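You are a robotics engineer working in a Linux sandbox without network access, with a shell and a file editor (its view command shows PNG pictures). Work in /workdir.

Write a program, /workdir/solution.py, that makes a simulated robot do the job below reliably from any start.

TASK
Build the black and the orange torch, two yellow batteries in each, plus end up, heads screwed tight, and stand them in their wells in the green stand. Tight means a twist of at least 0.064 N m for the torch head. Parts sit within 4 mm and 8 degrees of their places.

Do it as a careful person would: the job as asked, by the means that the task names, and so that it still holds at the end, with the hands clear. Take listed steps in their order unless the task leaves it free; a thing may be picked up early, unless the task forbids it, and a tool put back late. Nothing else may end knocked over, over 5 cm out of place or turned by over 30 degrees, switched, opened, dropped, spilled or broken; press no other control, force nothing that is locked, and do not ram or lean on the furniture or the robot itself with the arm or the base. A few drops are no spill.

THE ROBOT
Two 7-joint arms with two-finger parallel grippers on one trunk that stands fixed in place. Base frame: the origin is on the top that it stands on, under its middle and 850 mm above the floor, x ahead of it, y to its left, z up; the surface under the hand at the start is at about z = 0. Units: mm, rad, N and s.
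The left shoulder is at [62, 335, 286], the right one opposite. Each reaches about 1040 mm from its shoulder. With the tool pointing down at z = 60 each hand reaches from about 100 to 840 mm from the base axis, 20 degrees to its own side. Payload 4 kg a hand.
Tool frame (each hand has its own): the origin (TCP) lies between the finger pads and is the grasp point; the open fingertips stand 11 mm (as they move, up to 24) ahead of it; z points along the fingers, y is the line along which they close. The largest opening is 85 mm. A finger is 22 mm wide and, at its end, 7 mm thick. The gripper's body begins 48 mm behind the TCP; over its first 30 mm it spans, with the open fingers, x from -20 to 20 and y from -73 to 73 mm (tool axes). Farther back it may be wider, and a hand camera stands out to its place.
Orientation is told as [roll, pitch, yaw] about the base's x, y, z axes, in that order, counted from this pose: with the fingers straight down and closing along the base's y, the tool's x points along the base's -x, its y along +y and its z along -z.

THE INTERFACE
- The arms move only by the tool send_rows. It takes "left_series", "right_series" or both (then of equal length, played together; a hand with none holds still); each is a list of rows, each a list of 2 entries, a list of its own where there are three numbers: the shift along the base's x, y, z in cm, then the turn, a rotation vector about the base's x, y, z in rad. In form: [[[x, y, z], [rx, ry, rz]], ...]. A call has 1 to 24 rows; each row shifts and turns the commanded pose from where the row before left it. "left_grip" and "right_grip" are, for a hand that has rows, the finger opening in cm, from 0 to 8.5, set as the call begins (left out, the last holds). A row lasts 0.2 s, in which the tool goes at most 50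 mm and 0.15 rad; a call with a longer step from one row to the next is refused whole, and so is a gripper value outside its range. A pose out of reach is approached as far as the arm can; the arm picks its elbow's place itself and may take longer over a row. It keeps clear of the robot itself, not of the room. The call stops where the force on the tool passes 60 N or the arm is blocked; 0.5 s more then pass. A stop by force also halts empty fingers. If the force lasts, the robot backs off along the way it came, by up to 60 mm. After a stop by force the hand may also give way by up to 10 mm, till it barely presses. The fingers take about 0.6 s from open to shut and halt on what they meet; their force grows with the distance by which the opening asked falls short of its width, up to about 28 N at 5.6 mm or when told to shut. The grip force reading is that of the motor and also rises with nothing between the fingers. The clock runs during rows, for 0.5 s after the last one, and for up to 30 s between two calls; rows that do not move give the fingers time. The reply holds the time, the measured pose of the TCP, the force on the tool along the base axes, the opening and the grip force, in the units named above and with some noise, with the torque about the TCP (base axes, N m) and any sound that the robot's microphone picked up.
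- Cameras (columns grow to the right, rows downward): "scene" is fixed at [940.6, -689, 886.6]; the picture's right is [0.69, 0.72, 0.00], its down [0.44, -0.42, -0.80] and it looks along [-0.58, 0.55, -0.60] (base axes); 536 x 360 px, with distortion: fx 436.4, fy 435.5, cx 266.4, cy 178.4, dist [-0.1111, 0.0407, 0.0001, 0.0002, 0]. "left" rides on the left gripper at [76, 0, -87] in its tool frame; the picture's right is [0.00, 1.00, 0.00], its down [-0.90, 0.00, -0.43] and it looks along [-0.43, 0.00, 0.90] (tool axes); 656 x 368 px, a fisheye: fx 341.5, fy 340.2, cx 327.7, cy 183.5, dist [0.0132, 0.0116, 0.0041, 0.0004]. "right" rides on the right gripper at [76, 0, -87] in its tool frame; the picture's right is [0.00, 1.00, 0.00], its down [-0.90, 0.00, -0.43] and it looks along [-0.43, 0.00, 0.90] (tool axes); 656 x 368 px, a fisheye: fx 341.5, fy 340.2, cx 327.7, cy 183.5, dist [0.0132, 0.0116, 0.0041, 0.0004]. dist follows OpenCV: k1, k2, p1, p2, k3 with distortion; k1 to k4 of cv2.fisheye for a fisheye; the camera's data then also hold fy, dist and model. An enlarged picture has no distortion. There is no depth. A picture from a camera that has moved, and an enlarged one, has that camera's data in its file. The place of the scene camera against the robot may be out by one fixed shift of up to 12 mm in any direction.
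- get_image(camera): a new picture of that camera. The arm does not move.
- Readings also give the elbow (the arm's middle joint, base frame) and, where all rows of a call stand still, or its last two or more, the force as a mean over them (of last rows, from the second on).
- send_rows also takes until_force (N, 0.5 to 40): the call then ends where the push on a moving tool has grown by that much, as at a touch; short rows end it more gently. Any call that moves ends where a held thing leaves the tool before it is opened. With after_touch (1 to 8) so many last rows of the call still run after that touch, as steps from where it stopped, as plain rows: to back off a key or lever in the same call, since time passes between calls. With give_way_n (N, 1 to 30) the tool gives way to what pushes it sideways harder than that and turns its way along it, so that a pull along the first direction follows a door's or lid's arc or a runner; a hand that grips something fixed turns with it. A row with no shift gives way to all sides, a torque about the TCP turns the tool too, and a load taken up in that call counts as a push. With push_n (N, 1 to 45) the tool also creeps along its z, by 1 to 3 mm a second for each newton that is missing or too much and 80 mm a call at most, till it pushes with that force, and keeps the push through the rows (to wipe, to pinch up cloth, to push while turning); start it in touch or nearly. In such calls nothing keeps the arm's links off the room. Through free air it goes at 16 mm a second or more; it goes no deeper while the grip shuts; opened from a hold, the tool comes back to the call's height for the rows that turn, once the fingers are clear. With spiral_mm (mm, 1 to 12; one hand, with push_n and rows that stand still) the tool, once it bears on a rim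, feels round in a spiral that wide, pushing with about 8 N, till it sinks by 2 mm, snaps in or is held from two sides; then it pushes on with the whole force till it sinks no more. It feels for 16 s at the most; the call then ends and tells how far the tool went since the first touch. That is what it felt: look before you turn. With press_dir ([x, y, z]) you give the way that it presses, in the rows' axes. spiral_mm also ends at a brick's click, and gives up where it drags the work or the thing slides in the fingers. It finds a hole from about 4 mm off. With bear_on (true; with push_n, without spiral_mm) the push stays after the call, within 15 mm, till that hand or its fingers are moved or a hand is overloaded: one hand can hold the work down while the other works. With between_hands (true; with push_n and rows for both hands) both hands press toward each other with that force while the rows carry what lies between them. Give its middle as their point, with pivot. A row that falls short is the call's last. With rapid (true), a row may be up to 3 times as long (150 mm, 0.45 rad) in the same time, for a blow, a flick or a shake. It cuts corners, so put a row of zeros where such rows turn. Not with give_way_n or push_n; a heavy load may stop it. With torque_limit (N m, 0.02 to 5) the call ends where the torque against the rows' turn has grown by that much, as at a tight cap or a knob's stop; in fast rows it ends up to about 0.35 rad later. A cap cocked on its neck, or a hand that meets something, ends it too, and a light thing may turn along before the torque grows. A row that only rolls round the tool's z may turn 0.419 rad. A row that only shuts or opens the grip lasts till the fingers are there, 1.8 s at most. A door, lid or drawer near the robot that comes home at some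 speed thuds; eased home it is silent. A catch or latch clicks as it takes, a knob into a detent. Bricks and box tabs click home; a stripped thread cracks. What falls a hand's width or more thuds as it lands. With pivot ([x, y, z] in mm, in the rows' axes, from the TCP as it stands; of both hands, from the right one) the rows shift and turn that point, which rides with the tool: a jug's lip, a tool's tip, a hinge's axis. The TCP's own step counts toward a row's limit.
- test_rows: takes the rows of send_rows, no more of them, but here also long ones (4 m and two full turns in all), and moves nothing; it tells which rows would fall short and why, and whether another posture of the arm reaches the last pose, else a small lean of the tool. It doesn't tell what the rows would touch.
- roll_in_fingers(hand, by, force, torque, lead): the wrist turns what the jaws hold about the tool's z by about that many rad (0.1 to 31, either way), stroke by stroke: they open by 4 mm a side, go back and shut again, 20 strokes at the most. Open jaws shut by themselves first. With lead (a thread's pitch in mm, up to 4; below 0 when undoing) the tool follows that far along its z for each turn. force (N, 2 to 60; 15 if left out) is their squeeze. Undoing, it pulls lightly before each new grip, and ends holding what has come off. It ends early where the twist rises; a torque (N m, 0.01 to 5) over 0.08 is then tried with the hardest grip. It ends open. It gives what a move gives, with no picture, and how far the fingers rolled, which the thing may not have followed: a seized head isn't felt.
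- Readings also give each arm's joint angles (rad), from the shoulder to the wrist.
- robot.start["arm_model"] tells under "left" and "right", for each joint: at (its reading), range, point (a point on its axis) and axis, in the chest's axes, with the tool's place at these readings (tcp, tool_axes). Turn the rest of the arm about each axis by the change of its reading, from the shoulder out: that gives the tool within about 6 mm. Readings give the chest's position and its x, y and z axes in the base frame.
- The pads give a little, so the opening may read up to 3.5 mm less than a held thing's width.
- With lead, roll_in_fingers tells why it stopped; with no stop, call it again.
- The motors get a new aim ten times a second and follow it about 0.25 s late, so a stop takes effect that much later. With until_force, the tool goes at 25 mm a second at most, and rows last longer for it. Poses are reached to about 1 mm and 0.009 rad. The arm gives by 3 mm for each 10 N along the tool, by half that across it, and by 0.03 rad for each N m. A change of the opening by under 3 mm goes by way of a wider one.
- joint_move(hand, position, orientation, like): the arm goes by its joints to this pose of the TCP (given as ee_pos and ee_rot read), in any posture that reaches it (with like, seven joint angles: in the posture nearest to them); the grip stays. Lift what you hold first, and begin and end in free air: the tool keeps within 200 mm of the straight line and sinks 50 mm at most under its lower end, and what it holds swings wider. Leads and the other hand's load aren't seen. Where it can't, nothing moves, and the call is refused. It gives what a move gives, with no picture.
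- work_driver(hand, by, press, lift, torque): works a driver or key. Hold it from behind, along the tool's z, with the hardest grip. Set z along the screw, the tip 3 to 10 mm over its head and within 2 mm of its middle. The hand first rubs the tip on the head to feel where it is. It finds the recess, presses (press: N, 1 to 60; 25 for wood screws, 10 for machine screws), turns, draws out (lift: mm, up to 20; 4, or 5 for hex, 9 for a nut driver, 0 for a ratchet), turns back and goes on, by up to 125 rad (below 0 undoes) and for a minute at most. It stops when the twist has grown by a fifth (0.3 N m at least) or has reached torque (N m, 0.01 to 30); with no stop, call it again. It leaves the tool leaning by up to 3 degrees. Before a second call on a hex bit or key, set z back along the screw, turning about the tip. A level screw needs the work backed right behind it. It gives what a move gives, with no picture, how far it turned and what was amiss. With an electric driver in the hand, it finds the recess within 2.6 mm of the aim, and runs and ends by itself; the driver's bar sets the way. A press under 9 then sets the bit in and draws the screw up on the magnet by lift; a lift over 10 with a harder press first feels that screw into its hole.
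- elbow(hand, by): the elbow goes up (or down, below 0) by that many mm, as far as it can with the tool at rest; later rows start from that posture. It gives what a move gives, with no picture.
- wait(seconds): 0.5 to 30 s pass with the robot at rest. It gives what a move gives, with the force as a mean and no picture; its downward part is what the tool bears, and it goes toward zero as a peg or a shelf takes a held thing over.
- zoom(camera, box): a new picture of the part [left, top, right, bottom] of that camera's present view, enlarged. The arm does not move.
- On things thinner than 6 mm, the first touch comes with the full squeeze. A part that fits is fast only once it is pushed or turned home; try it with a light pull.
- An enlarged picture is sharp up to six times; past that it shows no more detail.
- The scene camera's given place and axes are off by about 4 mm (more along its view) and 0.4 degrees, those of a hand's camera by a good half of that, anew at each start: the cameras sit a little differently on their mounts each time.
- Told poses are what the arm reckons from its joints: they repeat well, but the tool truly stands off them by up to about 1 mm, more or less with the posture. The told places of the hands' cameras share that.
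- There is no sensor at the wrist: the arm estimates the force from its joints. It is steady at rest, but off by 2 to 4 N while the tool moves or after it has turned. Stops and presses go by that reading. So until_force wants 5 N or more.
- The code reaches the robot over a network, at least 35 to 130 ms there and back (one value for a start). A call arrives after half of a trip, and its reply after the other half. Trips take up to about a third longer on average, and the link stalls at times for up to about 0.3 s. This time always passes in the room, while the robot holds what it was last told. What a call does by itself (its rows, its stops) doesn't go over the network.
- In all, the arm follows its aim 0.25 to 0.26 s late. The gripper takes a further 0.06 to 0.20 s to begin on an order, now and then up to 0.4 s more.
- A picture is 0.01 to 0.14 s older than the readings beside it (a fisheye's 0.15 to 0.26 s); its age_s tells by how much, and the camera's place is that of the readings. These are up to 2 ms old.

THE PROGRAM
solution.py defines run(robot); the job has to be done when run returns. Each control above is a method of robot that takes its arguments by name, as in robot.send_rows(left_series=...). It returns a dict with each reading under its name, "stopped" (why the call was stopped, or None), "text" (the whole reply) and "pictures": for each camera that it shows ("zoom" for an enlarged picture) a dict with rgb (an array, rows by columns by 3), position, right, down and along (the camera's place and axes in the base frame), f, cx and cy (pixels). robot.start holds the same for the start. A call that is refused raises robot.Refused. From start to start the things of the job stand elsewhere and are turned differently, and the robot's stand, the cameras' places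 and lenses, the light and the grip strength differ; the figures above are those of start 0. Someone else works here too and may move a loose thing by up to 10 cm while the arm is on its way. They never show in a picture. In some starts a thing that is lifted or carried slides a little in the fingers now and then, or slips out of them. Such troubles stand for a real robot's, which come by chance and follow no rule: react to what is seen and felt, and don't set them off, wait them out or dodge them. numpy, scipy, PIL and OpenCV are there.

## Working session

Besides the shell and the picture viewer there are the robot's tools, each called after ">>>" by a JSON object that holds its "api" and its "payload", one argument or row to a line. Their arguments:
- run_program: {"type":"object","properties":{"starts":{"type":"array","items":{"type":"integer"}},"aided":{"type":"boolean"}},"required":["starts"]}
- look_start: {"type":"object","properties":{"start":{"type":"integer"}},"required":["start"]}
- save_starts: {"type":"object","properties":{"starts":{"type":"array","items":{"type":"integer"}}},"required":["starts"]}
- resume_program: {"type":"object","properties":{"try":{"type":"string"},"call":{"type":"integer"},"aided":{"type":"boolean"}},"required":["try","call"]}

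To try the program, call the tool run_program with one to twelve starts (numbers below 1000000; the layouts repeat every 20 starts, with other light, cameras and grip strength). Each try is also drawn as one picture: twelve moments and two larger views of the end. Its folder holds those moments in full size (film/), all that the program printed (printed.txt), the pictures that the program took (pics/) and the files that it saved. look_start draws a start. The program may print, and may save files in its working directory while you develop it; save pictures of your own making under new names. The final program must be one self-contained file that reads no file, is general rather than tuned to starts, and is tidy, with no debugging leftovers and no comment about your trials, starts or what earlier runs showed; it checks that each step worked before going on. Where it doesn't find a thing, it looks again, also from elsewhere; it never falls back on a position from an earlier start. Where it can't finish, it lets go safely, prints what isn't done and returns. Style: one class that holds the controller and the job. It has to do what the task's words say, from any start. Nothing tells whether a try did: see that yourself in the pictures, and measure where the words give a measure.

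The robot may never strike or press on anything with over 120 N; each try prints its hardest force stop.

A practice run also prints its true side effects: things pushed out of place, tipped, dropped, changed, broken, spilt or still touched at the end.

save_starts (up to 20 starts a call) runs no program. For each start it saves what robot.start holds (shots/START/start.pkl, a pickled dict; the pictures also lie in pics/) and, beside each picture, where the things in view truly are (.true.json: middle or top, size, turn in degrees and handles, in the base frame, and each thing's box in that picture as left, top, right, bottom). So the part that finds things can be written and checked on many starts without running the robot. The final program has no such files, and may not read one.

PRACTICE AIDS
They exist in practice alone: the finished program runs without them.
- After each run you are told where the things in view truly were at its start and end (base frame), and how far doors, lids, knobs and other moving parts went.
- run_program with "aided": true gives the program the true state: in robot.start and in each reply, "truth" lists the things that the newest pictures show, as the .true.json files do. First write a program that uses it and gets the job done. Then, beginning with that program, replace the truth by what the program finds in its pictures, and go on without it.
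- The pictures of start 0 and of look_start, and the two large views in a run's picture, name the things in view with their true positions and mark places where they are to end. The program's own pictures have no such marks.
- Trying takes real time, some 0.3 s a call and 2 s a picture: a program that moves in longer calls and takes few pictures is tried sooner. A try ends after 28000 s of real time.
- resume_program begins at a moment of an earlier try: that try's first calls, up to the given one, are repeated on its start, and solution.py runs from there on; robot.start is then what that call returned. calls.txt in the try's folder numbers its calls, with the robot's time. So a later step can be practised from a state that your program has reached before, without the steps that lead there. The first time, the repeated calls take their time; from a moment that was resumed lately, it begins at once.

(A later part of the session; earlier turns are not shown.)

View /workdir/v/a.png

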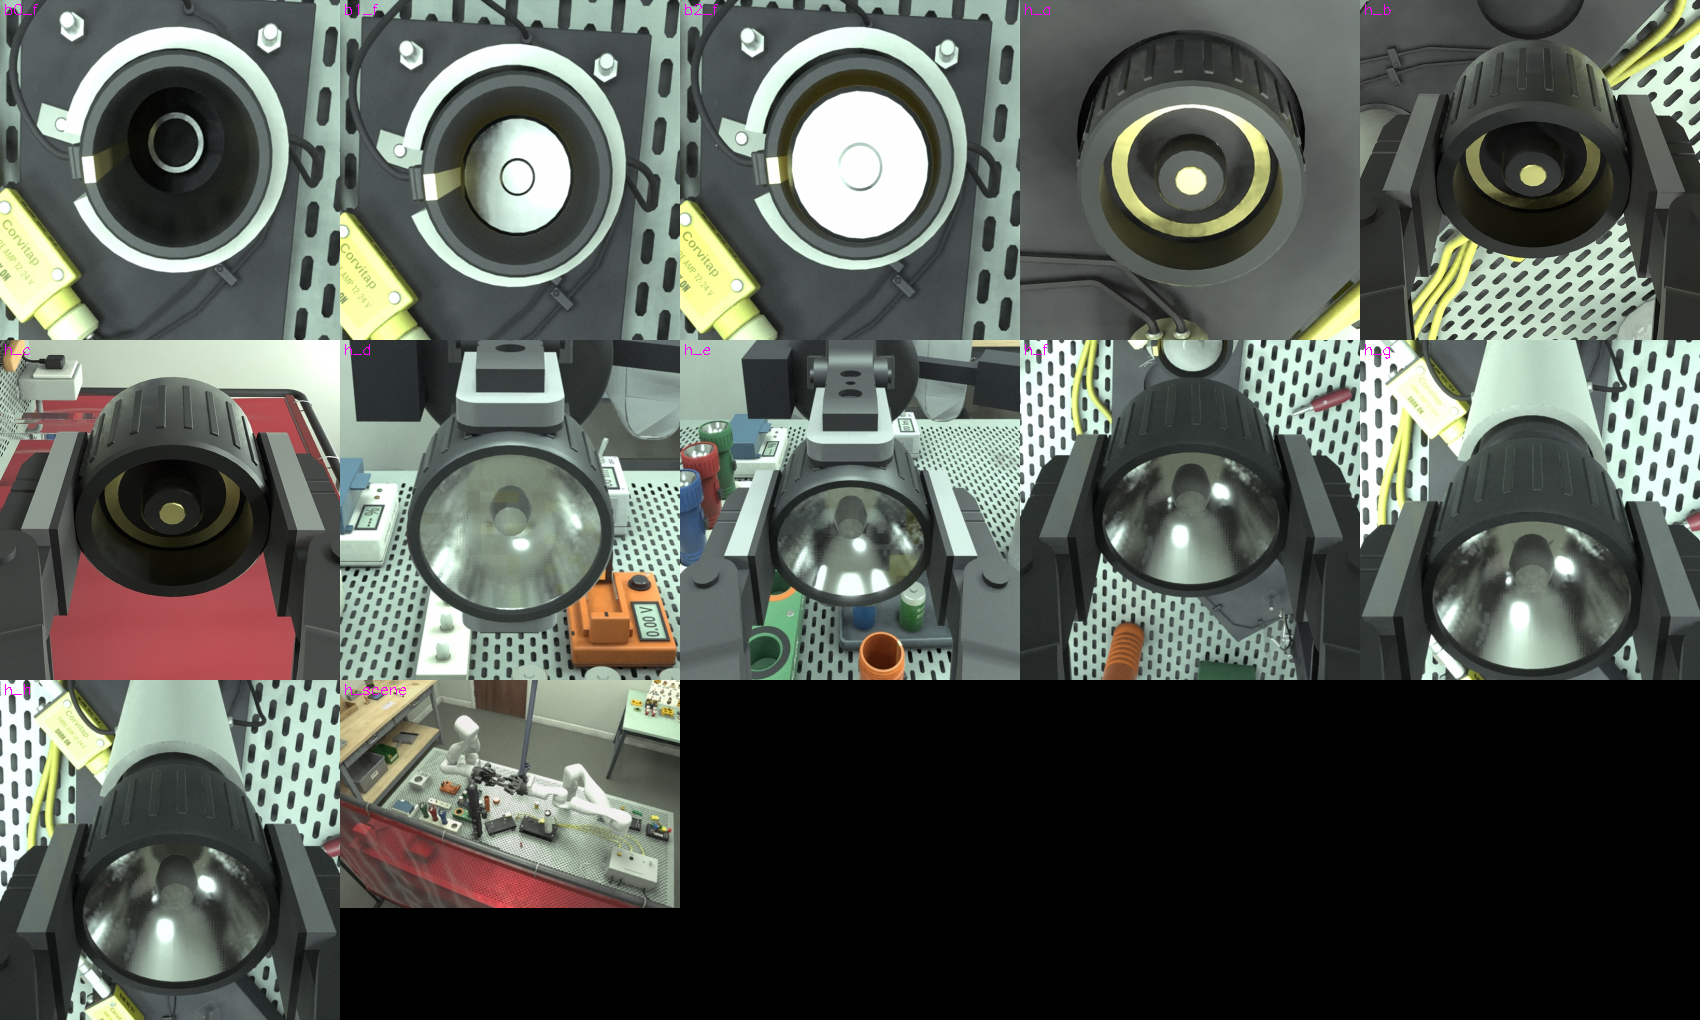

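```bash
cd /workdir && ls -la . dev runs && wc -l core.py dev/*.py
```

```text
.:
total 120
drwxr-xr-x  8 agent agent  4096 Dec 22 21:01 .
drwxr-xr-x 22 root  root   4096 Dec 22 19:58 ..
-rw-r--r--  1 agent agent 30366 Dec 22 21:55 core.py
drwxr-xr-x  2 agent agent  4096 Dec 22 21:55 dev
-rw-r--r--  1 agent agent    39 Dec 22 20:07 mk.sh
-rw-r--r--  1 agent agent    57 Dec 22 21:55 mk2.sh
-rw-r--r--  1 agent agent   661 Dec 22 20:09 mont.py
drwxr-xr-x  2 agent agent  4096 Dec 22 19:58 pics
drwxr-xr-x  8 agent agent  4096 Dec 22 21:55 runs
drwxr-xr-x 22 agent agent  4096 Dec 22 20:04 shots
-rw-r--r--  1 agent agent 36093 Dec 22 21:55 solution.py
drwxr-xr-x  3 agent agent  4096 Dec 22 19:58 start0
-rw-r--r--  1 agent agent   727 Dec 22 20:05 tl.py
drwxr-xr-x  2 agent agent  4096 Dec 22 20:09 v

dev:
total 56
drwxr-xr-x 2 agent agent 4096 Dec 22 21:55 .
drwxr-xr-x 8 agent agent 4096 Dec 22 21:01 ..
-rw-r--r-- 1 agent agent 3348 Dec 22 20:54 cal.py
-rw-r--r-- 1 agent agent 1322 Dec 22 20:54 cal2.py
-rw-r--r-- 1 agent agent 1303 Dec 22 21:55 dbg.py
-rw-r--r-- 1 agent agent 1064 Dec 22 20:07 e1.py
-rw-r--r-- 1 agent agent 1483 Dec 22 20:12 e2.py
-rw-r--r-- 1 agent agent  783 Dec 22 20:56 e3.py
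-rw-r--r-- 1 agent agent 2437 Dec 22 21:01 e4.py
-rw-r--r-- 1 agent agent 2531 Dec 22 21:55 e5.py
-rw-r--r-- 1 agent agent 1893 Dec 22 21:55 ex.py
-rw-r--r-- 1 agent agent 2607 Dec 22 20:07 lib.py
-rw-r--r-- 1 agent agent 1550 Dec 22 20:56 ortho.py
-rw-r--r-- 1 agent agent 1934 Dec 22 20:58 rect.py

runs:
total 32
drwxr-xr-x 8 agent agent 4096 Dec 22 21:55 .
drwxr-xr-x 8 agent agent 4096 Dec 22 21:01 ..
drwxr-xr-x 3 agent agent 4096 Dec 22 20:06 002_start9
drwxr-xr-x 4 agent agent 4096 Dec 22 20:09 003_start0
drwxr-xr-x 4 agent agent 4096 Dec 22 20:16 004_start0
drwxr-xr-x 4 agent agent 4096 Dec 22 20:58 005_start0
drwxr-xr-x 4 agent agent 4096 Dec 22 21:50 006_start0
drwxr-xr-x 4 agent agent 4096 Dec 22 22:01 007_start20
  604 core.py
   45 dev/cal.py
   25 dev/cal2.py
   22 dev/dbg.py
   26 dev/e1.py
   26 dev/e2.py
   18 dev/e3.py
   38 dev/e4.py
   36 dev/e5.py
   29 dev/ex.py
   54 dev/lib.py
   25 dev/ortho.py
   25 dev/rect.py
  973 total
```

```bash
cd /workdir && cat core.py
```

```text
"""Builds the black and the orange torch and stands them in their wells."""
from dataclasses import dataclass, field, replace

import cv2
import numpy as np
from scipy.optimize import least_squares
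from scipy.spatial.transform import Rotation, Slerp

UP = np.array([0.0, 0.0, 1.0])
TOOL_DOWN = np.diag([-1.0, 1.0, -1.0])
HANDS = ('left', 'right')
OTHER = {'left': 'right', 'right': 'left'}
SIDE = {'left': 1.0, 'right': -1.0}
STILL = [[0.0, 0.0, 0.0], [0.0, 0.0, 0.0]]

# Colour planes in which edges are sought.
LIGHT, YELLOW, ORANGE, GREEN = range(4)

# Outlines of the round parts, in mm from the middle of the top face. A row is
# (kind, radius, level, plane, sign): 'ring' is a whole circle, 'near' and 'far' are its halves
# toward and away from the camera, 'side' is the pair of flanks between two levels. The sign tells
# whether the plane rises or falls outward across the edge; 0 is either.
OUTLINES = {
    'battery': [('side', 13.0, (-46.0, -9.0), YELLOW, -1), ('near', 13.0, -7.5, YELLOW, 1),
                ('near', 13.0, -49.5, YELLOW, -1)],
    'black rim': [('ring', 14.05, 0.0, LIGHT, 1), ('far', 15.8, 0.0, LIGHT, 0)],
    'orange rim': [('ring', 14.05, 0.0, LIGHT, 1), ('far', 15.8, 0.0, ORANGE, -1)],
    'orange head': [('near', 19.0, 0.0, ORANGE, 1), ('far', 21.2, 0.0, ORANGE, -1)],
    'black head': [('near', 19.0, 0.0, LIGHT, -1), ('far', 21.2, 0.0, LIGHT, 0)],
    'black socket': [('ring', 16.8, 0.0, LIGHT, 0)],
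    'black well': [('ring', 19.7, 0.0, GREEN, -1), ('ring', 27.4, 0.0, GREEN, 1)],
    'orange well': [('ring', 19.7, 0.0, ORANGE, 1), ('ring', 27.4, 0.0, ORANGE, -1)],
}

# The bench's fixed furniture, only used to keep clear of it: boxes (x, y, half x, half y, turn, top)
# from the middle of the green stand, with y from the orange well to the black one.
FURNITURE = np.array([
    (0, 0, 33, 84, 0, 40),            # green stand
    (-72, 451, 56, 111, 0, 43),       # fixture plate
    (-115, 471, 16, 38, 0.75, 75),    # its sensor
    (-64, 508, 32, 34, 0, 150),       # tube, with its leads
    (-56, 494, 22, 24, 0, 208),
    (-17, 226, 50, 82, -0.73, 36),    # second fixture
    (-88, 251, 15, 24, 0.75, 58),
    (-40, 268, 14, 14, 0, 80),
    (44, 178, 14, 14, 0, 80),
    (168, 221, 50, 76, 0, 55),        # bulb fixture
    (87, 128, 23, 23, 0, 452),        # lamp post
    (87, 128, 31, 30, 0, 250),
    (135, 175, 26, 32, 0, 310),
    (108, -114, 38, 135, 0, 42),      # rack and its torches
    (105, -147, 23, 88, 0, 151),
    (-150, -44, 85, 62, 0, 15),       # tray and its batteries
    (-150, -47, 67, 44, 0, 55),
    (-35, -194, 22, 86, 0, 40),       # spare bulbs
    (-180, -194, 52, 66, 0, 55),      # battery tester
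    (-150, -440, 65, 55, 0, 70),      # meters and supply
    (110, -380, 75, 80, 0, 80),
    (20, 1010, 100, 120, 0, 150),
], float)

# The robot's own mast and arm mounts, as such boxes in the base frame.
MAST = np.array([(0, 0, 38, 38, 0, 85), (0, 0, 88, 24, 0, 115), (-5, 0, 25, 20, 0, 250), (-45, 0, 30, 20, 0, 480),
                 (-95, 0, 40, 20, 0, 900)], float)
MOUNTS = np.array([(60, 330, 44, 44, 0, 330), (60, -330, 44, 44, 0, 330)], float)


def unit(v):
    v = np.asarray(v, float)
    return v / (np.linalg.norm(v, axis=-1, keepdims=True) + 1e-12)


def dot(a, b):
    return np.sum(a * b, axis=-1)


def across(v, axis):
    """The unit vector along the part of v that is square to axis."""
    return unit(v - axis * dot(v, axis)[..., None])


def turn(vector):
    return Rotation.from_rotvec(vector).as_matrix()


def frame(z, x):
    """The axes (as columns) with this z, and x as near to the given one as may be."""
    z = unit(z)
    x = across(np.asarray(x, float), z)
    return np.stack([x, np.cross(z, x), z], axis=-1)


def square_to(axis):
    """Two unit vectors that are square to axis and to each other."""
    return frame(axis, np.eye(3)[np.argmin(np.abs(axis))]).T[:2]


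def angle(a, b):
    return np.arccos(np.clip(dot(unit(a), unit(b)), -1, 1))


def swing(a, b):
    """The least rotation that takes direction a to direction b."""
    return turn(unit(np.cross(a, b)) * angle(a, b))


def fingertip(opening):
    """How far ahead of the TCP the fingertips stand at this opening."""
    return np.interp(opening, [0, 26, 45, 65, 85], [24.5, 24.0, 22.0, 18.0, 11.0])


def hand_spheres(opening):
    """Spheres (x, y, z, radius), in the tool frame, that cover the hand."""
    half, tip = opening / 2, fingertip(opening)
    finger = [(x, half + 4, tip - 4, 4.5) for x in (-7, 7)]
    finger += [(x, half + 6.5, tip - z, 7) for x in (-5, 5) for z in (13, 24, 35)]
    finger += [(x, half + 17, tip - 52, 12) for x in (-6, 6)]
    finger += [(0, half / 2 + 33, -52, 18), (0, half / 5 + 47, -72, 18), (0, 18, -75, 27)]
    body = [(0, 0, -112, 40), (-38, 0, -90, 21), (-38, 0, -112, 21), (81, 0, -96, 24), (55, 0, -112, 16),
            (60, 24, -155, 30), (60, -24, -155, 30)] + [(0, 0, z, 46) for z in (-155, -195, -235, -275)]
    return np.array(finger + [(x, -y, z, r) for x, y, z, r in finger] + body + [(0, 0, -310, 58)], float)


def box_gaps(spheres, boxes):
    """For each set of spheres (..., n, 4) the least gap to boxes that stand on the bench."""
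    dx, dy = spheres[..., 0, None] - boxes[:, 0], spheres[..., 1, None] - boxes[:, 1]
    cos, sin = np.cos(boxes[:, 4]), np.sin(boxes[:, 4])
    out = np.stack([np.abs(cos * dx + sin * dy) - boxes[:, 2], np.abs(cos * dy - sin * dx) - boxes[:, 3],
                    spheres[..., 2, None] - boxes[:, 5]])
    gaps = np.linalg.norm(np.maximum(out, 0), axis=0) + np.minimum(out.max(axis=0), 0)
    return (gaps.min(axis=-1) - spheres[..., 3]).min(axis=-1)


def sphere_gaps(spheres, others):
    """For each set of spheres (..., n, 4) the least gap to the other spheres (m, 4)."""
    a, b = spheres[..., :3], others[:, :3]
    gaps = np.sqrt(np.maximum(dot(a, a)[..., None] - 2 * a @ b.T + dot(b, b), 0)) - others[:, 3]
    return (gaps.min(axis=-1) - spheres[..., 3]).min(axis=-1)


def project(view, points):
    """The pixels (..., 2) at which a view shows points of the base frame."""
    x, y, z = np.moveaxis((points - view['eye']) @ view['axes'], -1, 0)
    k = view.get('dist')
    if view.get('model') == 'fisheye':
        r = np.hypot(x, y) + 1e-9
        t = np.arctan2(r, z)
        scale = t * (1 + k[0] * t ** 2 + k[1] * t ** 4 + k[2] * t ** 6 + k[3] * t ** 8) / r
    else:
        scale = 1 / np.maximum(z, 1.0)
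        if k is not None:
            r2 = np.minimum((x * x + y * y) * scale ** 2, 2.0)
            scale = scale * (1 + k[0] * r2 + k[1] * r2 ** 2)
    return np.stack([view['cx'] + view['f'] * x * scale, view['cy'] + view.get('fy', view['f']) * y * scale], -1)


def sample(image, pixels):
    """The image's values at pixels (n, m, 2)."""
    pixels = pixels.astype(np.float32)
    return cv2.remap(image, pixels[..., 0], pixels[..., 1], cv2.INTER_LINEAR, borderMode=cv2.BORDER_REPLICATE)


def inside(view, pixels, margin=2):
    rows, columns = view['rgb'].shape[:2]
    return np.all((pixels >= margin) & (pixels <= np.array([columns, rows]) - 1 - margin), axis=-1)


def colour_planes(rgb):
    """Brightness, yellowness, orangeness and greenness of a picture."""
    red, green, blue = np.moveaxis(cv2.GaussianBlur(rgb.astype(np.float32), (0, 0), 1.0), -1, 0)
    return np.dstack([0.5 * np.log((red + green + blue) / 3 + 12),
                      (np.minimum(red, green) - blue) / (np.minimum(red, green) + blue + 30),
                      (red - green) / (red + green + 30),
                      2 * (green - np.maximum(red, blue)) / (red + green + 30)])


def contour(outline, top, axis, eye):
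    """Points of an outline as seen from eye: places, tangents, outward directions, planes and signs."""
    toward = across(eye - top, axis)
    sideways = np.cross(axis, toward)
    limit = max(dot(eye - top, toward), 1e-6)
    pieces = []
    for kind, radius, level, plane, sign in outline:
        flank = np.arccos(min(radius / limit, 0.9))
        if kind == 'side':
            levels = np.tile(np.linspace(*level, 24), 2)
            angles = np.repeat([-flank, flank], 24)
        else:
            span = {'ring': (0, 2 * np.pi * 71 / 72, 72), 'near': (0.15 - flank, flank - 0.15, 36),
                    'far': (flank + 0.2, 2 * np.pi - flank - 0.2, 36)}[kind]
            angles = np.linspace(*span)
            levels = np.full(len(angles), level)
        out = np.outer(np.cos(angles), toward) + np.outer(np.sin(angles), sideways)
        tangent = np.tile(axis, (len(out), 1)) if kind == 'side' else np.cross(axis, out)
        pieces.append((top + np.outer(levels, axis) + radius * out, tangent, out,
                       np.full(len(out), plane), np.full(len(out), sign)))
    return [np.concatenate(column) for column in zip(*pieces)]


def contour_in(view, outline, top, axis):
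    """The contour's points that a view shows, with their pixels, pixel normals, planes and signs."""
    points, tangent, out, plane, sign = contour(outline, top, axis, view['eye'])
    pixels = project(view, points)
    normal = unit(project(view, points + 0.1 * tangent) - pixels)[:, ::-1] * [1, -1]
    normal *= np.sign(dot(normal, project(view, points + 0.1 * out) - pixels))[:, None]
    shown = inside(view, pixels) & ~behind_fingers(view, points)
    return points[shown], pixels[shown], normal[shown], plane[shown], sign[shown]


def behind_fingers(view, points):
    """Which points the fingers of the camera's own hand hide."""
    if 'tcp' not in view:
        return np.zeros(points.shape[:-1], bool)
    half, tip = view['opening'] / 2, fingertip(view['opening'])
    eye, ends = (view['eye'] - view['tcp']) @ view['tool'], (points - view['tcp']) @ view['tool']
    x, y, z = np.moveaxis(eye + (ends - eye) * np.linspace(0.3, 1, 40).reshape((-1,) + (1,) * points.ndim), -1, 0)
    pad = (np.abs(x) < 12.5) & (np.abs(y) > half - 0.7) & (np.abs(y) < half + 15) & (z < tip + 1.5)
    link = (np.abs(x) < 21) & (np.abs(y) > half - 8) & (np.abs(y) < 75) & (z < tip - 38)
    return np.any(pad | link, axis=0)


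def pixels_per_mm(view, point):
    return view['f'] / np.linalg.norm(point - view['eye'])


def edge_points(view, outline, top, axis, reach):
    """The strongest edge within reach (mm) of each contour point: points, normals, edge pixels, strengths."""
    points, pixels, normal, plane, sign = contour_in(view, outline, top, axis)
    if not len(points):
        return points, normal, pixels, np.zeros(0)
    width = max(3.0, reach * pixels_per_mm(view, top))
    steps = np.arange(-width - 1.5, width + 1.51, 0.5)
    values = sample(view['planes'], pixels[:, None] + steps[None, :, None] * normal[:, None])
    values = values[np.arange(len(points)), :, plane]
    slope = values[:, 6:] - values[:, :-6]
    slope = np.where(sign[:, None] == 0, np.abs(slope), slope * sign[:, None])
    best = np.argmax(slope * (1 - 0.4 * (steps[3:-3] / width) ** 2), axis=1)
    return points, normal, pixels + steps[3:-3][best][:, None] * normal, slope[np.arange(len(points)), best]


def best_shift(views, outline, top, axis, shifts):
    """Of the shifts (n, 3), the one that lays the outline on the most edges, and the share that it covers."""
    total = np.zeros(len(shifts))
    for view in views:
        points, _, normal, plane, sign = contour_in(view, outline, top, axis)
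        if not len(points):
            continue
        blur = max(1.0, 0.4 * pixels_per_mm(view, top))
        smooth = cv2.GaussianBlur(view['planes'], (0, 0), blur)
        pixels = project(view, points[:, None] + shifts)
        pick = np.arange(len(points)), slice(None), plane
        slope = (sample(smooth, pixels + blur * normal[:, None]) - sample(smooth, pixels - blur * normal[:, None]))[pick]
        slope = np.where(sign[:, None] == 0, np.abs(slope), slope * sign[:, None])
        total += np.tanh(slope / 0.08).mean(axis=0)
    return shifts[np.argmax(total)], total.max() / len(views)


def grid(*spans, step=0.7):
    """All shifts on a grid that reaches as far as each of these vectors, both ways."""
    shifts = np.zeros((1, 3))
    for span in spans:
        count = int(np.linalg.norm(span) / step)
        shifts = (shifts[:, None] + np.outer(np.arange(-count, count + 1) * step, unit(span))).reshape(-1, 3)
    return shifts


def remounted(view, error):
    """The view with its camera shifted (mm) and turned (rad) in the tool frame."""
    tool = view['tool']
    return dict(view, eye=view['eye'] + tool @ error[:3], axes=turn(tool @ error[3:]) @ view['axes'])


def fit(views, outline, top, axis, height=50.0, lean=0.2, mount=False, reaches=(1.5, 0.8, 0.5)):
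    """Fits an outline to the edges in views, starting from top and axis.

    height (mm) and lean (rad) tell how far top's level and the axis may differ from those given. With mount,
    the camera's error of mounting is fitted too. Returns top, axis, the share of the outline that lies on
    an edge, and that error.
    """
    u, v = square_to(axis)
    spread = np.array([50.0, 50.0, height, lean, lean] + [2.5, 2.5, 2.5, 0.004, 0.004, 0.004] * mount)

    def unpack(x):
        x = x * spread
        seen = [remounted(view, x[5:]) for view in views] if mount else views
        return top + x[0] * u + x[1] * v + x[2] * axis, turn(x[3] * u + x[4] * v), seen

    def misses(x, matches):
        centre, rotation, seen = unpack(x)
        return np.concatenate([dot(project(view, centre + local @ rotation.T) - found, normal) / scale
                               for view, (local, normal, found, scale) in zip(seen, matches)])

    def cost(x, matches):
        miss = misses(x, matches) / 0.15
        return np.concatenate([0.3 * np.sign(miss) * np.sqrt(np.log1p(miss ** 2)), x])

    x = np.zeros(len(spread))
    for reach in reaches:
        centre, rotation, seen = unpack(x)
        matches, count = [], 0
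        for view in seen:
            points, normal, found, strength = edge_points(view, outline, centre, rotation @ axis, reach)
            good = strength > 0.025
            count += len(points)
            matches.append(((points[good] - centre) @ rotation, normal[good], found[good], pixels_per_mm(view, centre)))
        x = least_squares(cost, x, args=(matches,), x_scale=np.where(spread > 1, 1, 0.02) / spread, max_nfev=25).x
    centre, rotation, seen = unpack(x)
    tolerance = max(0.3, 1.0 / pixels_per_mm(views[0], centre))
    share = np.sum(np.abs(misses(x, matches)) < tolerance) / max(count, 30)
    return centre, rotation @ axis, share, (x * spread)[5:]


@dataclass(eq=False)
class Part:
    """A round part, told by the middle of its top face and the direction from its foot to its top."""
    kind: str
    colour: str
    radius: float
    length: float
    top: np.ndarray = None
    axis: np.ndarray = field(default_factory=UP.copy)

    def spheres(self):
        first, last = self.radius * 0.7, self.length - self.radius * 0.7
        levels = np.linspace(first, max(first, last), int(self.length / self.radius) + 1)
        return np.column_stack([self.top - np.outer(levels, self.axis), np.full(len(levels), self.radius * 1.08)])
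< truncated lines 327-340 >
...t to top and axis; at the first, y is square to `first`."""
        local = frame(self.axis, np.cross([0.0, 1.0, 0.0], self.axis))
        turns = turn(np.outer(np.arange(count) * 2 * np.pi / count, axis))
        axes = turns @ frame(axis, first) @ local.T
        return top - axes @ self.top, axes


class Trouble(Exception):
    """A step did not work."""


class TorchBuilder:
    """The controller of both arms, and the job."""

    def __init__(self, robot):
        self.robot = robot
        self.state = robot.start
        self.held = {hand: None for hand in HANDS}
        self.parts = []
        self.boxes = MAST
        self.shoulder, self.roll_sign, self.camera = {}, {}, {}
        for hand in HANDS:
            model = robot.start['arm_model'][hand]
            joints, tcp = np.array(model['point']), np.array(model['tcp'])
            self.shoulder[hand] = joints[0] * [1, 1, 0] + robot.start['chest position']
            self.links = np.linalg.norm([joints[3] - joints[1], joints[5] - joints[3], tcp - joints[5]], axis=1)
            self.roll_sign[hand] = np.sign(np.dot(model['axis'][6], tcp - joints[5]))
            view, tool = self.make_view(None, robot.start['pictures'][hand]), self.axes(hand)
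            self.camera[hand] = dict(view, eye=(view['eye'] - self.position(hand)) @ tool, axes=tool.T @ view['axes'])

    # Readings

    def call(self, control, **arguments):
        reply = getattr(self.robot, control)(**arguments)
        self.state = {**self.state, **reply}
        return reply

    def position(self, hand):
        return np.array(self.state[hand + '_ee_pos'], float)

    def axes(self, hand):
        return Rotation.from_euler('xyz', self.state[hand + '_ee_rot']).as_matrix() @ TOOL_DOWN

    def opening(self, hand):
        return self.state[hand + '_grip_width']

    def force(self, hand):
        return np.array(self.state[hand + '_wrist_force'], float)

    # Pictures

    def make_view(self, camera, picture):
        """A picture with its camera's place; a hand's camera is placed from the TCP, on which it rides."""
        view = dict(picture, planes=colour_planes(picture['rgb']))
        if camera in HANDS:
            tcp, tool, mount = self.position(camera), self.axes(camera), self.camera[camera]
            return dict(view, tcp=tcp, tool=tool, opening=self.opening(camera), eye=tcp + tool @ mount['eye'],
                        axes=tool @ mount['axes'])
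        axes = Rotation.from_matrix(np.column_stack([picture[k] for k in ('right', 'down', 'along')])).as_matrix()
        return dict(view, eye=np.array(picture['position'], float), axes=axes)

    def picture(self, camera):
        return self.make_view(camera, self.call('get_image', camera=camera)['pictures'][camera])

    def close_up(self, hand, point, radius):
        """An enlarged picture of what lies within radius of a point."""
        lens = self.camera[hand]
        local = (point - self.position(hand)) @ self.axes(hand)
        size = np.array(lens['rgb'].shape[1::-1])
        half = np.clip(radius * pixels_per_mm(lens, local), 55, size[1] / 2 - 1)
        middle = np.clip(project(lens, local), half, size - half - 1)
        box = [int(v) for v in (*(middle - half), *(middle + half))]
        return self.make_view(hand, self.call('zoom', camera=hand, box=box)['pictures']['zoom'])

    # Reach and clearance

    def posture(self, hand, position, along):
        """Elbow, wrist and forearm direction, elbow up, for TCP positions and tool directions."""
        upper, fore, tool = self.links
        wrist = position - tool * along
        span = wrist - self.shoulder[hand]
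        length = np.linalg.norm(span, axis=-1, keepdims=True)
        ahead = (upper ** 2 - fore ** 2 + length ** 2) / (2 * length)
        rise = np.sqrt(np.maximum(upper ** 2 - ahead ** 2, 0))
        elbow = self.shoulder[hand] + ahead * unit(span) + rise * across(UP, unit(span))
        return elbow, wrist, unit(wrist - elbow)

    def roll(self, hand, position, axes):
        """The angle of the last joint at this pose; it is zero where the camera faces away from the arm."""
        along = axes[..., 2]
        zero = across(self.posture(hand, position, along)[2], along)
        return np.arctan2(dot(np.cross(zero, axes[..., 0]), along), dot(zero, axes[..., 0]))

    def present_roll(self, hand):
        roll = self.roll(hand, self.position(hand), self.axes(hand))
        joint = self.roll_sign[hand] * self.state[hand + '_joint angles'][6]
        return roll + 2 * np.pi * np.round((joint - roll) / (2 * np.pi))

    def rolled(self, hand, position, along, roll):
        """The tool's axes for a direction and an angle of the last joint."""
        zero = across(self.posture(hand, position, along)[2], along)
        roll = np.asarray(roll)[..., None]
        return frame(along, np.cos(roll) * zero + np.sin(roll) * np.cross(along, zero))

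    def reach_margin(self, hand, position, axes):
        """How far (roughly in mm) the poses are from the limits of the shoulder, the elbow and the wrist."""
        along = axes[..., 2]
        elbow, wrist, fore = self.posture(hand, position, along)
        span = wrist - self.shoulder[hand]
        length, bend = np.linalg.norm(span, axis=-1), angle(fore, along)
        twist = angle(np.cross(elbow - self.shoulder[hand], fore), np.cross(fore, along))
        return np.min([length - 252, self.links[0] + self.links[1] - 18 - length, 200 * (1.98 - bend),
                       200 * (bend - 0.3), 200 * (1.9 - twist), np.linalg.norm(span[..., :2], axis=-1) - 110,
                       200 * (2.4 - np.abs(np.arctan2(span[..., 1], span[..., 0])))], axis=0)

    def arm_spheres(self, hand, position, axes, opening, elbow=None):
        """Spheres (..., n, 4) that cover the hand and the forearm at these poses."""
        local = hand_spheres(opening)
        planned, wrist, _ = self.posture(hand, position, axes[..., 2])
        elbow = planned if elbow is None else elbow
        shares = np.linspace(0.15, 1, 6)[:, None]
        centres = np.concatenate([position[..., None, :] + local[:, :3] @ np.swapaxes(axes, -1, -2),
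                                  wrist[..., None, :] + shares * (elbow - wrist)[..., None, :]], axis=-2)
        radii = np.broadcast_to(np.append(local[:, 3], np.full(6, 58.0)), centres.shape[:-1])
        return np.concatenate([centres, radii[..., None]], axis=-1)

    def clearance(self, hand, position, axes, opening, ignore=(), load=None, other_arm=True):
        """The least gap from the arm, and from a load (spheres in the tool frame), to all else."""
        spheres = self.arm_spheres(hand, position, axes, opening)
        gap = np.min([box_gaps(spheres, self.boxes), box_gaps(spheres[..., :-6, :], MOUNTS),
                      (spheres[..., 2] - spheres[..., 3]).min(axis=-1)], axis=0)
        if load is not None:
            centres = position[..., None, :] + load[:, :3] @ np.swapaxes(axes, -1, -2)
            carried = np.concatenate([centres, np.broadcast_to(load[:, 3:], centres.shape[:-1] + (1,))], axis=-1)
            gap = np.minimum(gap, box_gaps(carried, self.boxes))
            spheres = np.concatenate([spheres, carried], axis=-2)
        carried = [hold.part for hold in self.held.values() if hold]
        things = [part.spheres() for part in self.parts
                  if part.top is not None and part not in ignore and part not in carried]
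        if other_arm:
            other = OTHER[hand]
            arm = self.arm_spheres(other, self.position(other), self.axes(other), self.opening(other),
                                   np.array(self.state[other + '_elbow']))
            things.append(arm + [0, 0, 0, 20])
        return np.minimum(gap, sphere_gaps(spheres, np.concatenate(things))) if things else gap

    # Moves

    def play(self, hand, positions, axes, **options):
        """Sends the rows that lead through these poses. Returns why the robot stopped, or None."""
        positions = np.vstack([self.position(hand), positions])
        axes = np.concatenate([self.axes(hand)[None], axes])
        turns = Rotation.from_matrix(axes[1:] @ np.swapaxes(axes[:-1], 1, 2)).as_rotvec()
        rows = [[list(shift / 10), list(rotation)] for shift, rotation in zip(np.diff(positions, axis=0), turns)]
        for first in range(0, len(rows), 24):
            stopped = self.call('send_rows', **{hand + '_series': rows[first:first + 24]}, **options)['stopped']
            if stopped:
                return stopped
        return None

    def line(self, hand, position, axes=None, step=30.0, **options):
        """Moves straight to a pose. Returns why the robot stopped, or None."""
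        start, begin = self.position(hand), self.axes(hand)
        rotation = np.zeros(3) if axes is None else Rotation.from_matrix(axes @ begin.T).as_rotvec()
        count = int(max(np.linalg.norm(position - start) / step, np.linalg.norm(rotation) / 0.12)) + 1
        shares = np.arange(1, count + 1)[:, None] / count
        return self.play(hand, start + shares * (position - start), turn(shares * rotation) @ begin, **options)

    def move(self, hand, position, axes=None, step=30.0):
        """Moves straight to a pose, which nothing should hinder."""
        self.expect_free(hand, self.line(hand, position, axes, step))

    def expect_free(self, hand, stopped):
        self.check_hold(hand)
        if stopped:
            raise Trouble(f'the {hand} arm was stopped: {stopped}')

    def settle(self, hand, position, axes, along):
        """Moves straight to a pose and works off what is left of the error across a direction."""
        self.move(hand, position, axes)
        for _ in range(3):
            miss = position - self.position(hand)
            miss -= along * (miss @ along)
            if np.linalg.norm(miss) < 0.35 and angle(self.axes(hand)[:, 2], axes[:, 2]) < 0.007:
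                break
            self.move(hand, self.position(hand) + 0.7 * miss, axes)

    def grip(self, hand, opening):
        self.call('send_rows', **{hand + '_series': [STILL], hand + '_grip': opening / 10})

    def course(self, hand, corners, along, roll):
        """Poses close together along the corners; the tool turns on the way between the second and the last but one."""
        begin, first = self.axes(hand), self.present_roll(hand)
        legs = np.linalg.norm(np.diff(corners, axis=0), axis=1)
        tilt = unit(np.cross(begin[:, 2], along)) * angle(begin[:, 2], along)
        turning = abs(roll - first) + np.linalg.norm(tilt)
        middle = legs[1:-1] + 1e-6
        costs = np.concatenate([legs[:1], middle * max(1, 300 * turning / middle.sum()), legs[-1:]]) + 1e-6
        marks = np.concatenate([[0], np.cumsum(costs)])
        at = np.concatenate([np.linspace(a, b, int((b - a) / 15) + 2)[1:] for a, b in zip(marks, marks[1:])])
        positions = np.column_stack([np.interp(at, marks, corners[:, k]) for k in range(3)])
        shares = np.interp(at, marks[[1, -2]], [0, 1])
        return positions, self.rolled(hand, positions, turn(np.outer(shares, tilt)) @ begin[:, 2],
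                                      first + shares * (roll - first))

    def route(self, hand, position, axes, ignore=()):
        """The shortest of some ways to a pose that is in reach and clear all along, or None."""
        start, hold = self.position(hand), self.held[hand]
        load = hold.spheres() if hold else None
        roll = self.roll(hand, position, axes)
        ways = []
        for lift in (0, 35, 70, 110, 160, 220, 290, 370):
            level = min(start[2], position[2]) + lift
            ends = [np.append(p[:2], max(p[2], level)) for p in (start, position)]
            height = max(ends[0][2], ends[1][2])
            detours = [[]] + [[[x, y, height]] for x in (180, 270, 360)
                              for y in (start[1], position[1], (start[1] + position[1]) / 2, 0.0)]
            detours += [[[x, start[1], height], [x, position[1], height]] for x in (200, 290)]
            ways += [np.array([start, ends[0], *detour, ends[1], position]) for detour in detours]
        ways.sort(key=lambda way: np.linalg.norm(np.diff(way, axis=0), axis=1).sum() + 40 * len(way))
        poses = np.array([start, position]), np.array([self.axes(hand), axes])
        end_gaps = self.clearance(hand, *poses, self.opening(hand), ignore, load)
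        end_margins = self.reach_margin(hand, *poses)
        for wanted in (25, 12):
            for way in ways:
                positions, turned = self.course(hand, way, axes[:, 2], roll)
                away = np.linalg.norm(positions[:, None] - poses[0], axis=-1)
                if np.any(self.reach_margin(hand, positions, turned) < np.minimum(0, (end_margins - 5 + 0.1 * away).min(axis=1))):
                    continue
                needed = np.minimum(wanted, (end_gaps - 1.5 + 0.12 * np.maximum(away - 60, 0)).min(axis=1))
                if np.all(self.clearance(hand, positions, turned, self.opening(hand), ignore, load) >= needed):
                    return positions, turned
        return None

    def follow(self, hand, positions, axes):
        """Plays a course of close poses in rows of a safe length. Returns why the robot stopped, or None."""
        positions = np.vstack([self.position(hand), positions])
        turns = Rotation.from_matrix(np.concatenate([self.axes(hand)[None], axes]))
        steps = np.maximum(np.linalg.norm(np.diff(positions, axis=0), axis=1) / (32 if self.held[hand] else 44),
                           (turns[1:] * turns[:-1].inv()).magnitude() / 0.135) + 1e-6
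        marks = np.concatenate([[0], np.cumsum(steps)])
        count = int(marks[-1] + 1) + 1
        weights = np.minimum(1, (np.minimum(np.arange(count), np.arange(count)[::-1]) + 1) / 2)
        at = np.minimum(np.cumsum(weights) / weights.sum(), 1) * marks[-1]
        return self.play(hand, np.column_stack([np.interp(at, marks, positions[:, k]) for k in range(3)]),
                         Slerp(marks, turns)(at).as_matrix())

    def go(self, hand, position, axes, ignore=()):
        """Takes the hand to a pose by a clear way."""
        for _ in range(3):
            way = self.route(hand, position, axes, ignore)
            if way is None:
                raise Trouble(f'no clear way for the {hand} arm')
            self.expect_free(hand, self.follow(hand, *way))
            turned = Rotation.from_matrix(axes @ self.axes(hand).T).magnitude()
            if np.linalg.norm(position - self.position(hand)) < 4 and turned < 0.03:
                return
        raise Trouble(f'the {hand} arm falls short')

    def check_hold(self, hand):
        """Raises if what the hand held has left it."""
        hold = self.held[hand]
        if hold and self.opening(hand) < 2 * hold.part.radius - 8:
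            self.held[hand] = None
            raise Trouble(f'the {hold.part.colour} {hold.part.kind} slipped from the {hand} hand')
```

```bash
cd /workdir && cat dev/dbg.py dev/ex.py dev/e5.py mk2.sh
```

```text
# ---- development only ----
import pickle
class Dev(TorchBuilder):
    n=0; tag=''; verbose=True
    def call(self, control, **a):
        r=super().call(control,**a); self.n+=1
        if self.verbose and control not in ('zoom','get_image','test_rows'):
            hs=[h for h in HANDS if h+'_series' in a or a.get('hand')==h] or HANDS
            for h in hs:
                l=self.state
                print(f"#{self.n} {control[:4]} {h[0]} t{l['clock']} n{len(a.get(h+'_series',[]))} p{l[h+'_ee_pos']} F{l[h+'_wrist_force']} M{l[h+'_moment']} w{l[h+'_grip_width']} g{l[h+'_grasp_force']}",{k:v for k,v in a.items() if 'series' not in k and k!='hand'} or '', l['stopped'] or '')
            ex=[x for x in r['text'].split('\n') if not x.startswith(('clock','left_','right_','chest','left joints allow','right joints allow'))]
            if ex: print('    >>',ex)
        return r
    def keep(self,name,view):
        pickle.dump({k:v for k,v in view.items() if k!='planes'},open(name+'.pkl','wb')); cv2.imwrite(name+'.png',view['rgb'][...,::-1]); return view
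    def bench0(self,off=(0,0)):
        self.boxes=np.vstack([MAST,FURNITURE+[395.5+off[0],-226+off[1],0,0,0,0]])
    def pose(self,h,p,along=(0,0,-1),roll=0.):
        p=np.array(p,float); return p,self.rolled(h,p,unit(along),roll)
def calib(b,h,name,top,axis,rolls):
    views=[]
    for i,(r,d) in enumerate(rolls):
        b.go(h,*b.pose(h,top+axis*d,-axis,r)); views.append(b.keep(f'cal_{h}_{i}',b.close_up(h,top,30)))
    tops=[top+best_shift([v],OUTLINES[name],top,axis,grid(*(8*square_to(axis))))[0] for v in views]
    def res(x):
        o=[]
        for v,t in zip(views,tops):
            o+=list((project(remounted(v,x[3:]),x[:3])-project(v,t))/pixels_per_mm(v,t)/.15)
        return o+list(x[3:]/[2.5,2.5,2.5,.004,.004,.004])+[(x[2]-top[2])/1]
    x=least_squares(res,np.r_[top,np.zeros(6)]).x
    views=[remounted(v,x[3:]) for v in views]
    t,a,s,e=fit(views,OUTLINES[name],x[:3],axis,height=1,mount=True)
    e=e+x[3:]; b.camera[h]=remounted(dict(b.camera[h],tool=np.eye(3)),e); print('cal',h,t.round(2),a.round(4),s,e.round(4),b.camera[h]['eye']); return t,a
def look(b,h,name,top,axis,tag,rad=30,**kw):
    v=b.keep(tag,b.close_up(h,top-axis*kw.pop('dz',0),rad)); sh,sc=best_shift([v],OUTLINES[name],top,axis,grid(*(8*square_to(axis))))
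    t,a,s,_=fit([v],OUTLINES[name],top+sh,axis,**kw); print('look',tag,t.round(2),a.round(4),round(sc,2),round(s,2)); return t,a
def battery(b,h,xy,rim,ax,tag,roll):
    top=np.array([*xy,50.]); b.grip(h,50)
    b.go(h,*b.pose(h,top+[0,0,70],roll=roll))
    top,_=look(b,h,'battery',top,UP,tag+'_a',36,dz=20,height=.3,lean=.001)
    p,R=b.pose(h,top,roll=roll); b.settle(h,p+[0,0,35],R,UP); b.move(h,p,R); b.grip(h,0); b.line(h,p+[0,0,80])
    b.go(h,*b.pose(h,rim+ax*100,-ax,-2.0))
    R=b.axes(h); t,a=look(b,h,'battery',b.position(h),-R[:,2],tag+'_c',36,dz=20)
    lt,la=(t-b.position(h))@R,a@R; print('in hand',lt.round(2),la.round(3))
    R=swing(a,ax)@R; at=lambda d: rim+ax*d-R@lt
    b.settle(h,at(56),R,ax)
    print(b.line(h,at(26),R,step=5,until_force=6))
    b.grip(h,40); b.line(h,at(80)); b.line(h,at(80)-R[:,0]*70); b.keep(tag+'_f',b.close_up(h,rim,25))
def run(robot):
    b=Dev(robot); b.bench0()
    for h in HANDS: b.line(h,b.position(h)*[0,1,1]+[290,0,0])
    calib(b,'right','orange rim',np.array([287,-124,122.]),UP,[(-2.4,120),(-2.4,45),(-0.8,45),(0.8,45),(0.8,120)])
    b.go('right',*b.pose('right',[300,-430,300],roll=1.0))
    rim,ax=calib(b,'left','black rim',np.array([342.3,262.5,222.4]),unit([.07,-.12,.99]),[(-2.4,120),(-2.4,45),(-0.8,45),(0.8,45),(0.8,120)])
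    p,R=b.pose('left',rim+ax*80,-ax,-2.0); b.go('left',p-R[:,0]*70,R); b.keep('b0_f',b.close_up('left',rim,25))
    battery(b,'left',[493,229],rim,ax,'b1',-2.0)
    battery(b,'left',[71,-133],rim,ax,'b2',-1.0)
    b.go('left',*b.pose('left',[380,520,330],roll=0))
    # black head
    h='right'; top=np.array([323,177,66.]); b.grip(h,65)
    rs=np.linspace(-2.6,2.6,27); P=np.tile(top+[0,0,-4],(27,1)); Rs=b.rolled(h,P,np.tile(-UP,(27,1)),rs)
    print(np.c_[rs,b.clearance(h,P,Rs,60),b.reach_margin(h,P,Rs)].round(1).T)
    R=Rs[np.argmax(b.clearance(h,P+[0,0,40],Rs,60))]
    b.go(h,top+[0,0,70],R)
    top,_=look(b,h,'black socket',top,UP,'h_a',32,dz=8,height=1,lean=.001)
    b.settle(h,top+[0,0,30],R,UP); b.move(h,top-[0,0,4],R); b.grip(h,0); b.move(h,top+[0,0,100])
    b.keep('h_b',b.close_up(h,b.position(h)+R[:,2]*10,36))
    M=np.array([310,-20,330.]); d=unit([0,1,0])
    Rr=frame(d,[-1,0,0]); Rl=frame(-d,[0,0,1])
    print(b.reach_margin('right',M-d*11,Rr),b.reach_margin('left',M+d*13,Rl),b.reach_margin('left',M+d*90,Rl),b.roll('right',M-d*11,Rr),b.roll('left',M+d*13,Rl))
    b.go(h,M-d*11,Rr); b.keep('h_c',b.close_up(h,b.position(h)+Rr[:,2]*10,36))
    b.grip('left',65)
    b.go('left',M+d*160+[30,0,0],Rl); b.move('left',M+d*75,Rl)
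    t,a=look(b,'left','black head',M+d*15,d,'h_d',36,dz=8)
    Rl=frame(-a,[0,0,1]); b.settle('left',t+a*30,Rl,a); b.move('left',t-a*1,Rl); b.grip('left',0); b.keep('h_e',b.close_up('left',t,40)); b.img=b.keep('h_scene',b.picture('scene'))
    b.grip('right',65); b.move('right',b.position('right')-d*70)
    b.go('right',*b.pose('right',[300,-430,300],roll=1.0))
    h='left'; b.go(h,*b.pose(h,rim+ax*100,-ax,-2.0))
    R=b.axes(h); t,a=look(b,h,'black head',b.position(h),-R[:,2],'h_f',36,dz=10)
    lt,la=(t-b.position(h))@R,a@R; print('in hand',lt.round(2),la.round(3))
    R=swing(a,ax)@R; at=lambda d: rim+ax*d-R@lt
    b.settle(h,at(38),R,ax); b.keep('h_g',b.close_up(h,rim,40))
    print(b.line(h,at(15),R,step=2,until_force=6)); print('height',(b.position(h)+b.axes(h)@lt-rim)@ax); b.keep('h_h',b.close_up(h,rim,40))
    b.call('wait',seconds=1)
cat core.py dev/dbg.py dev/ex.py dev/$1.py > solution.py
```

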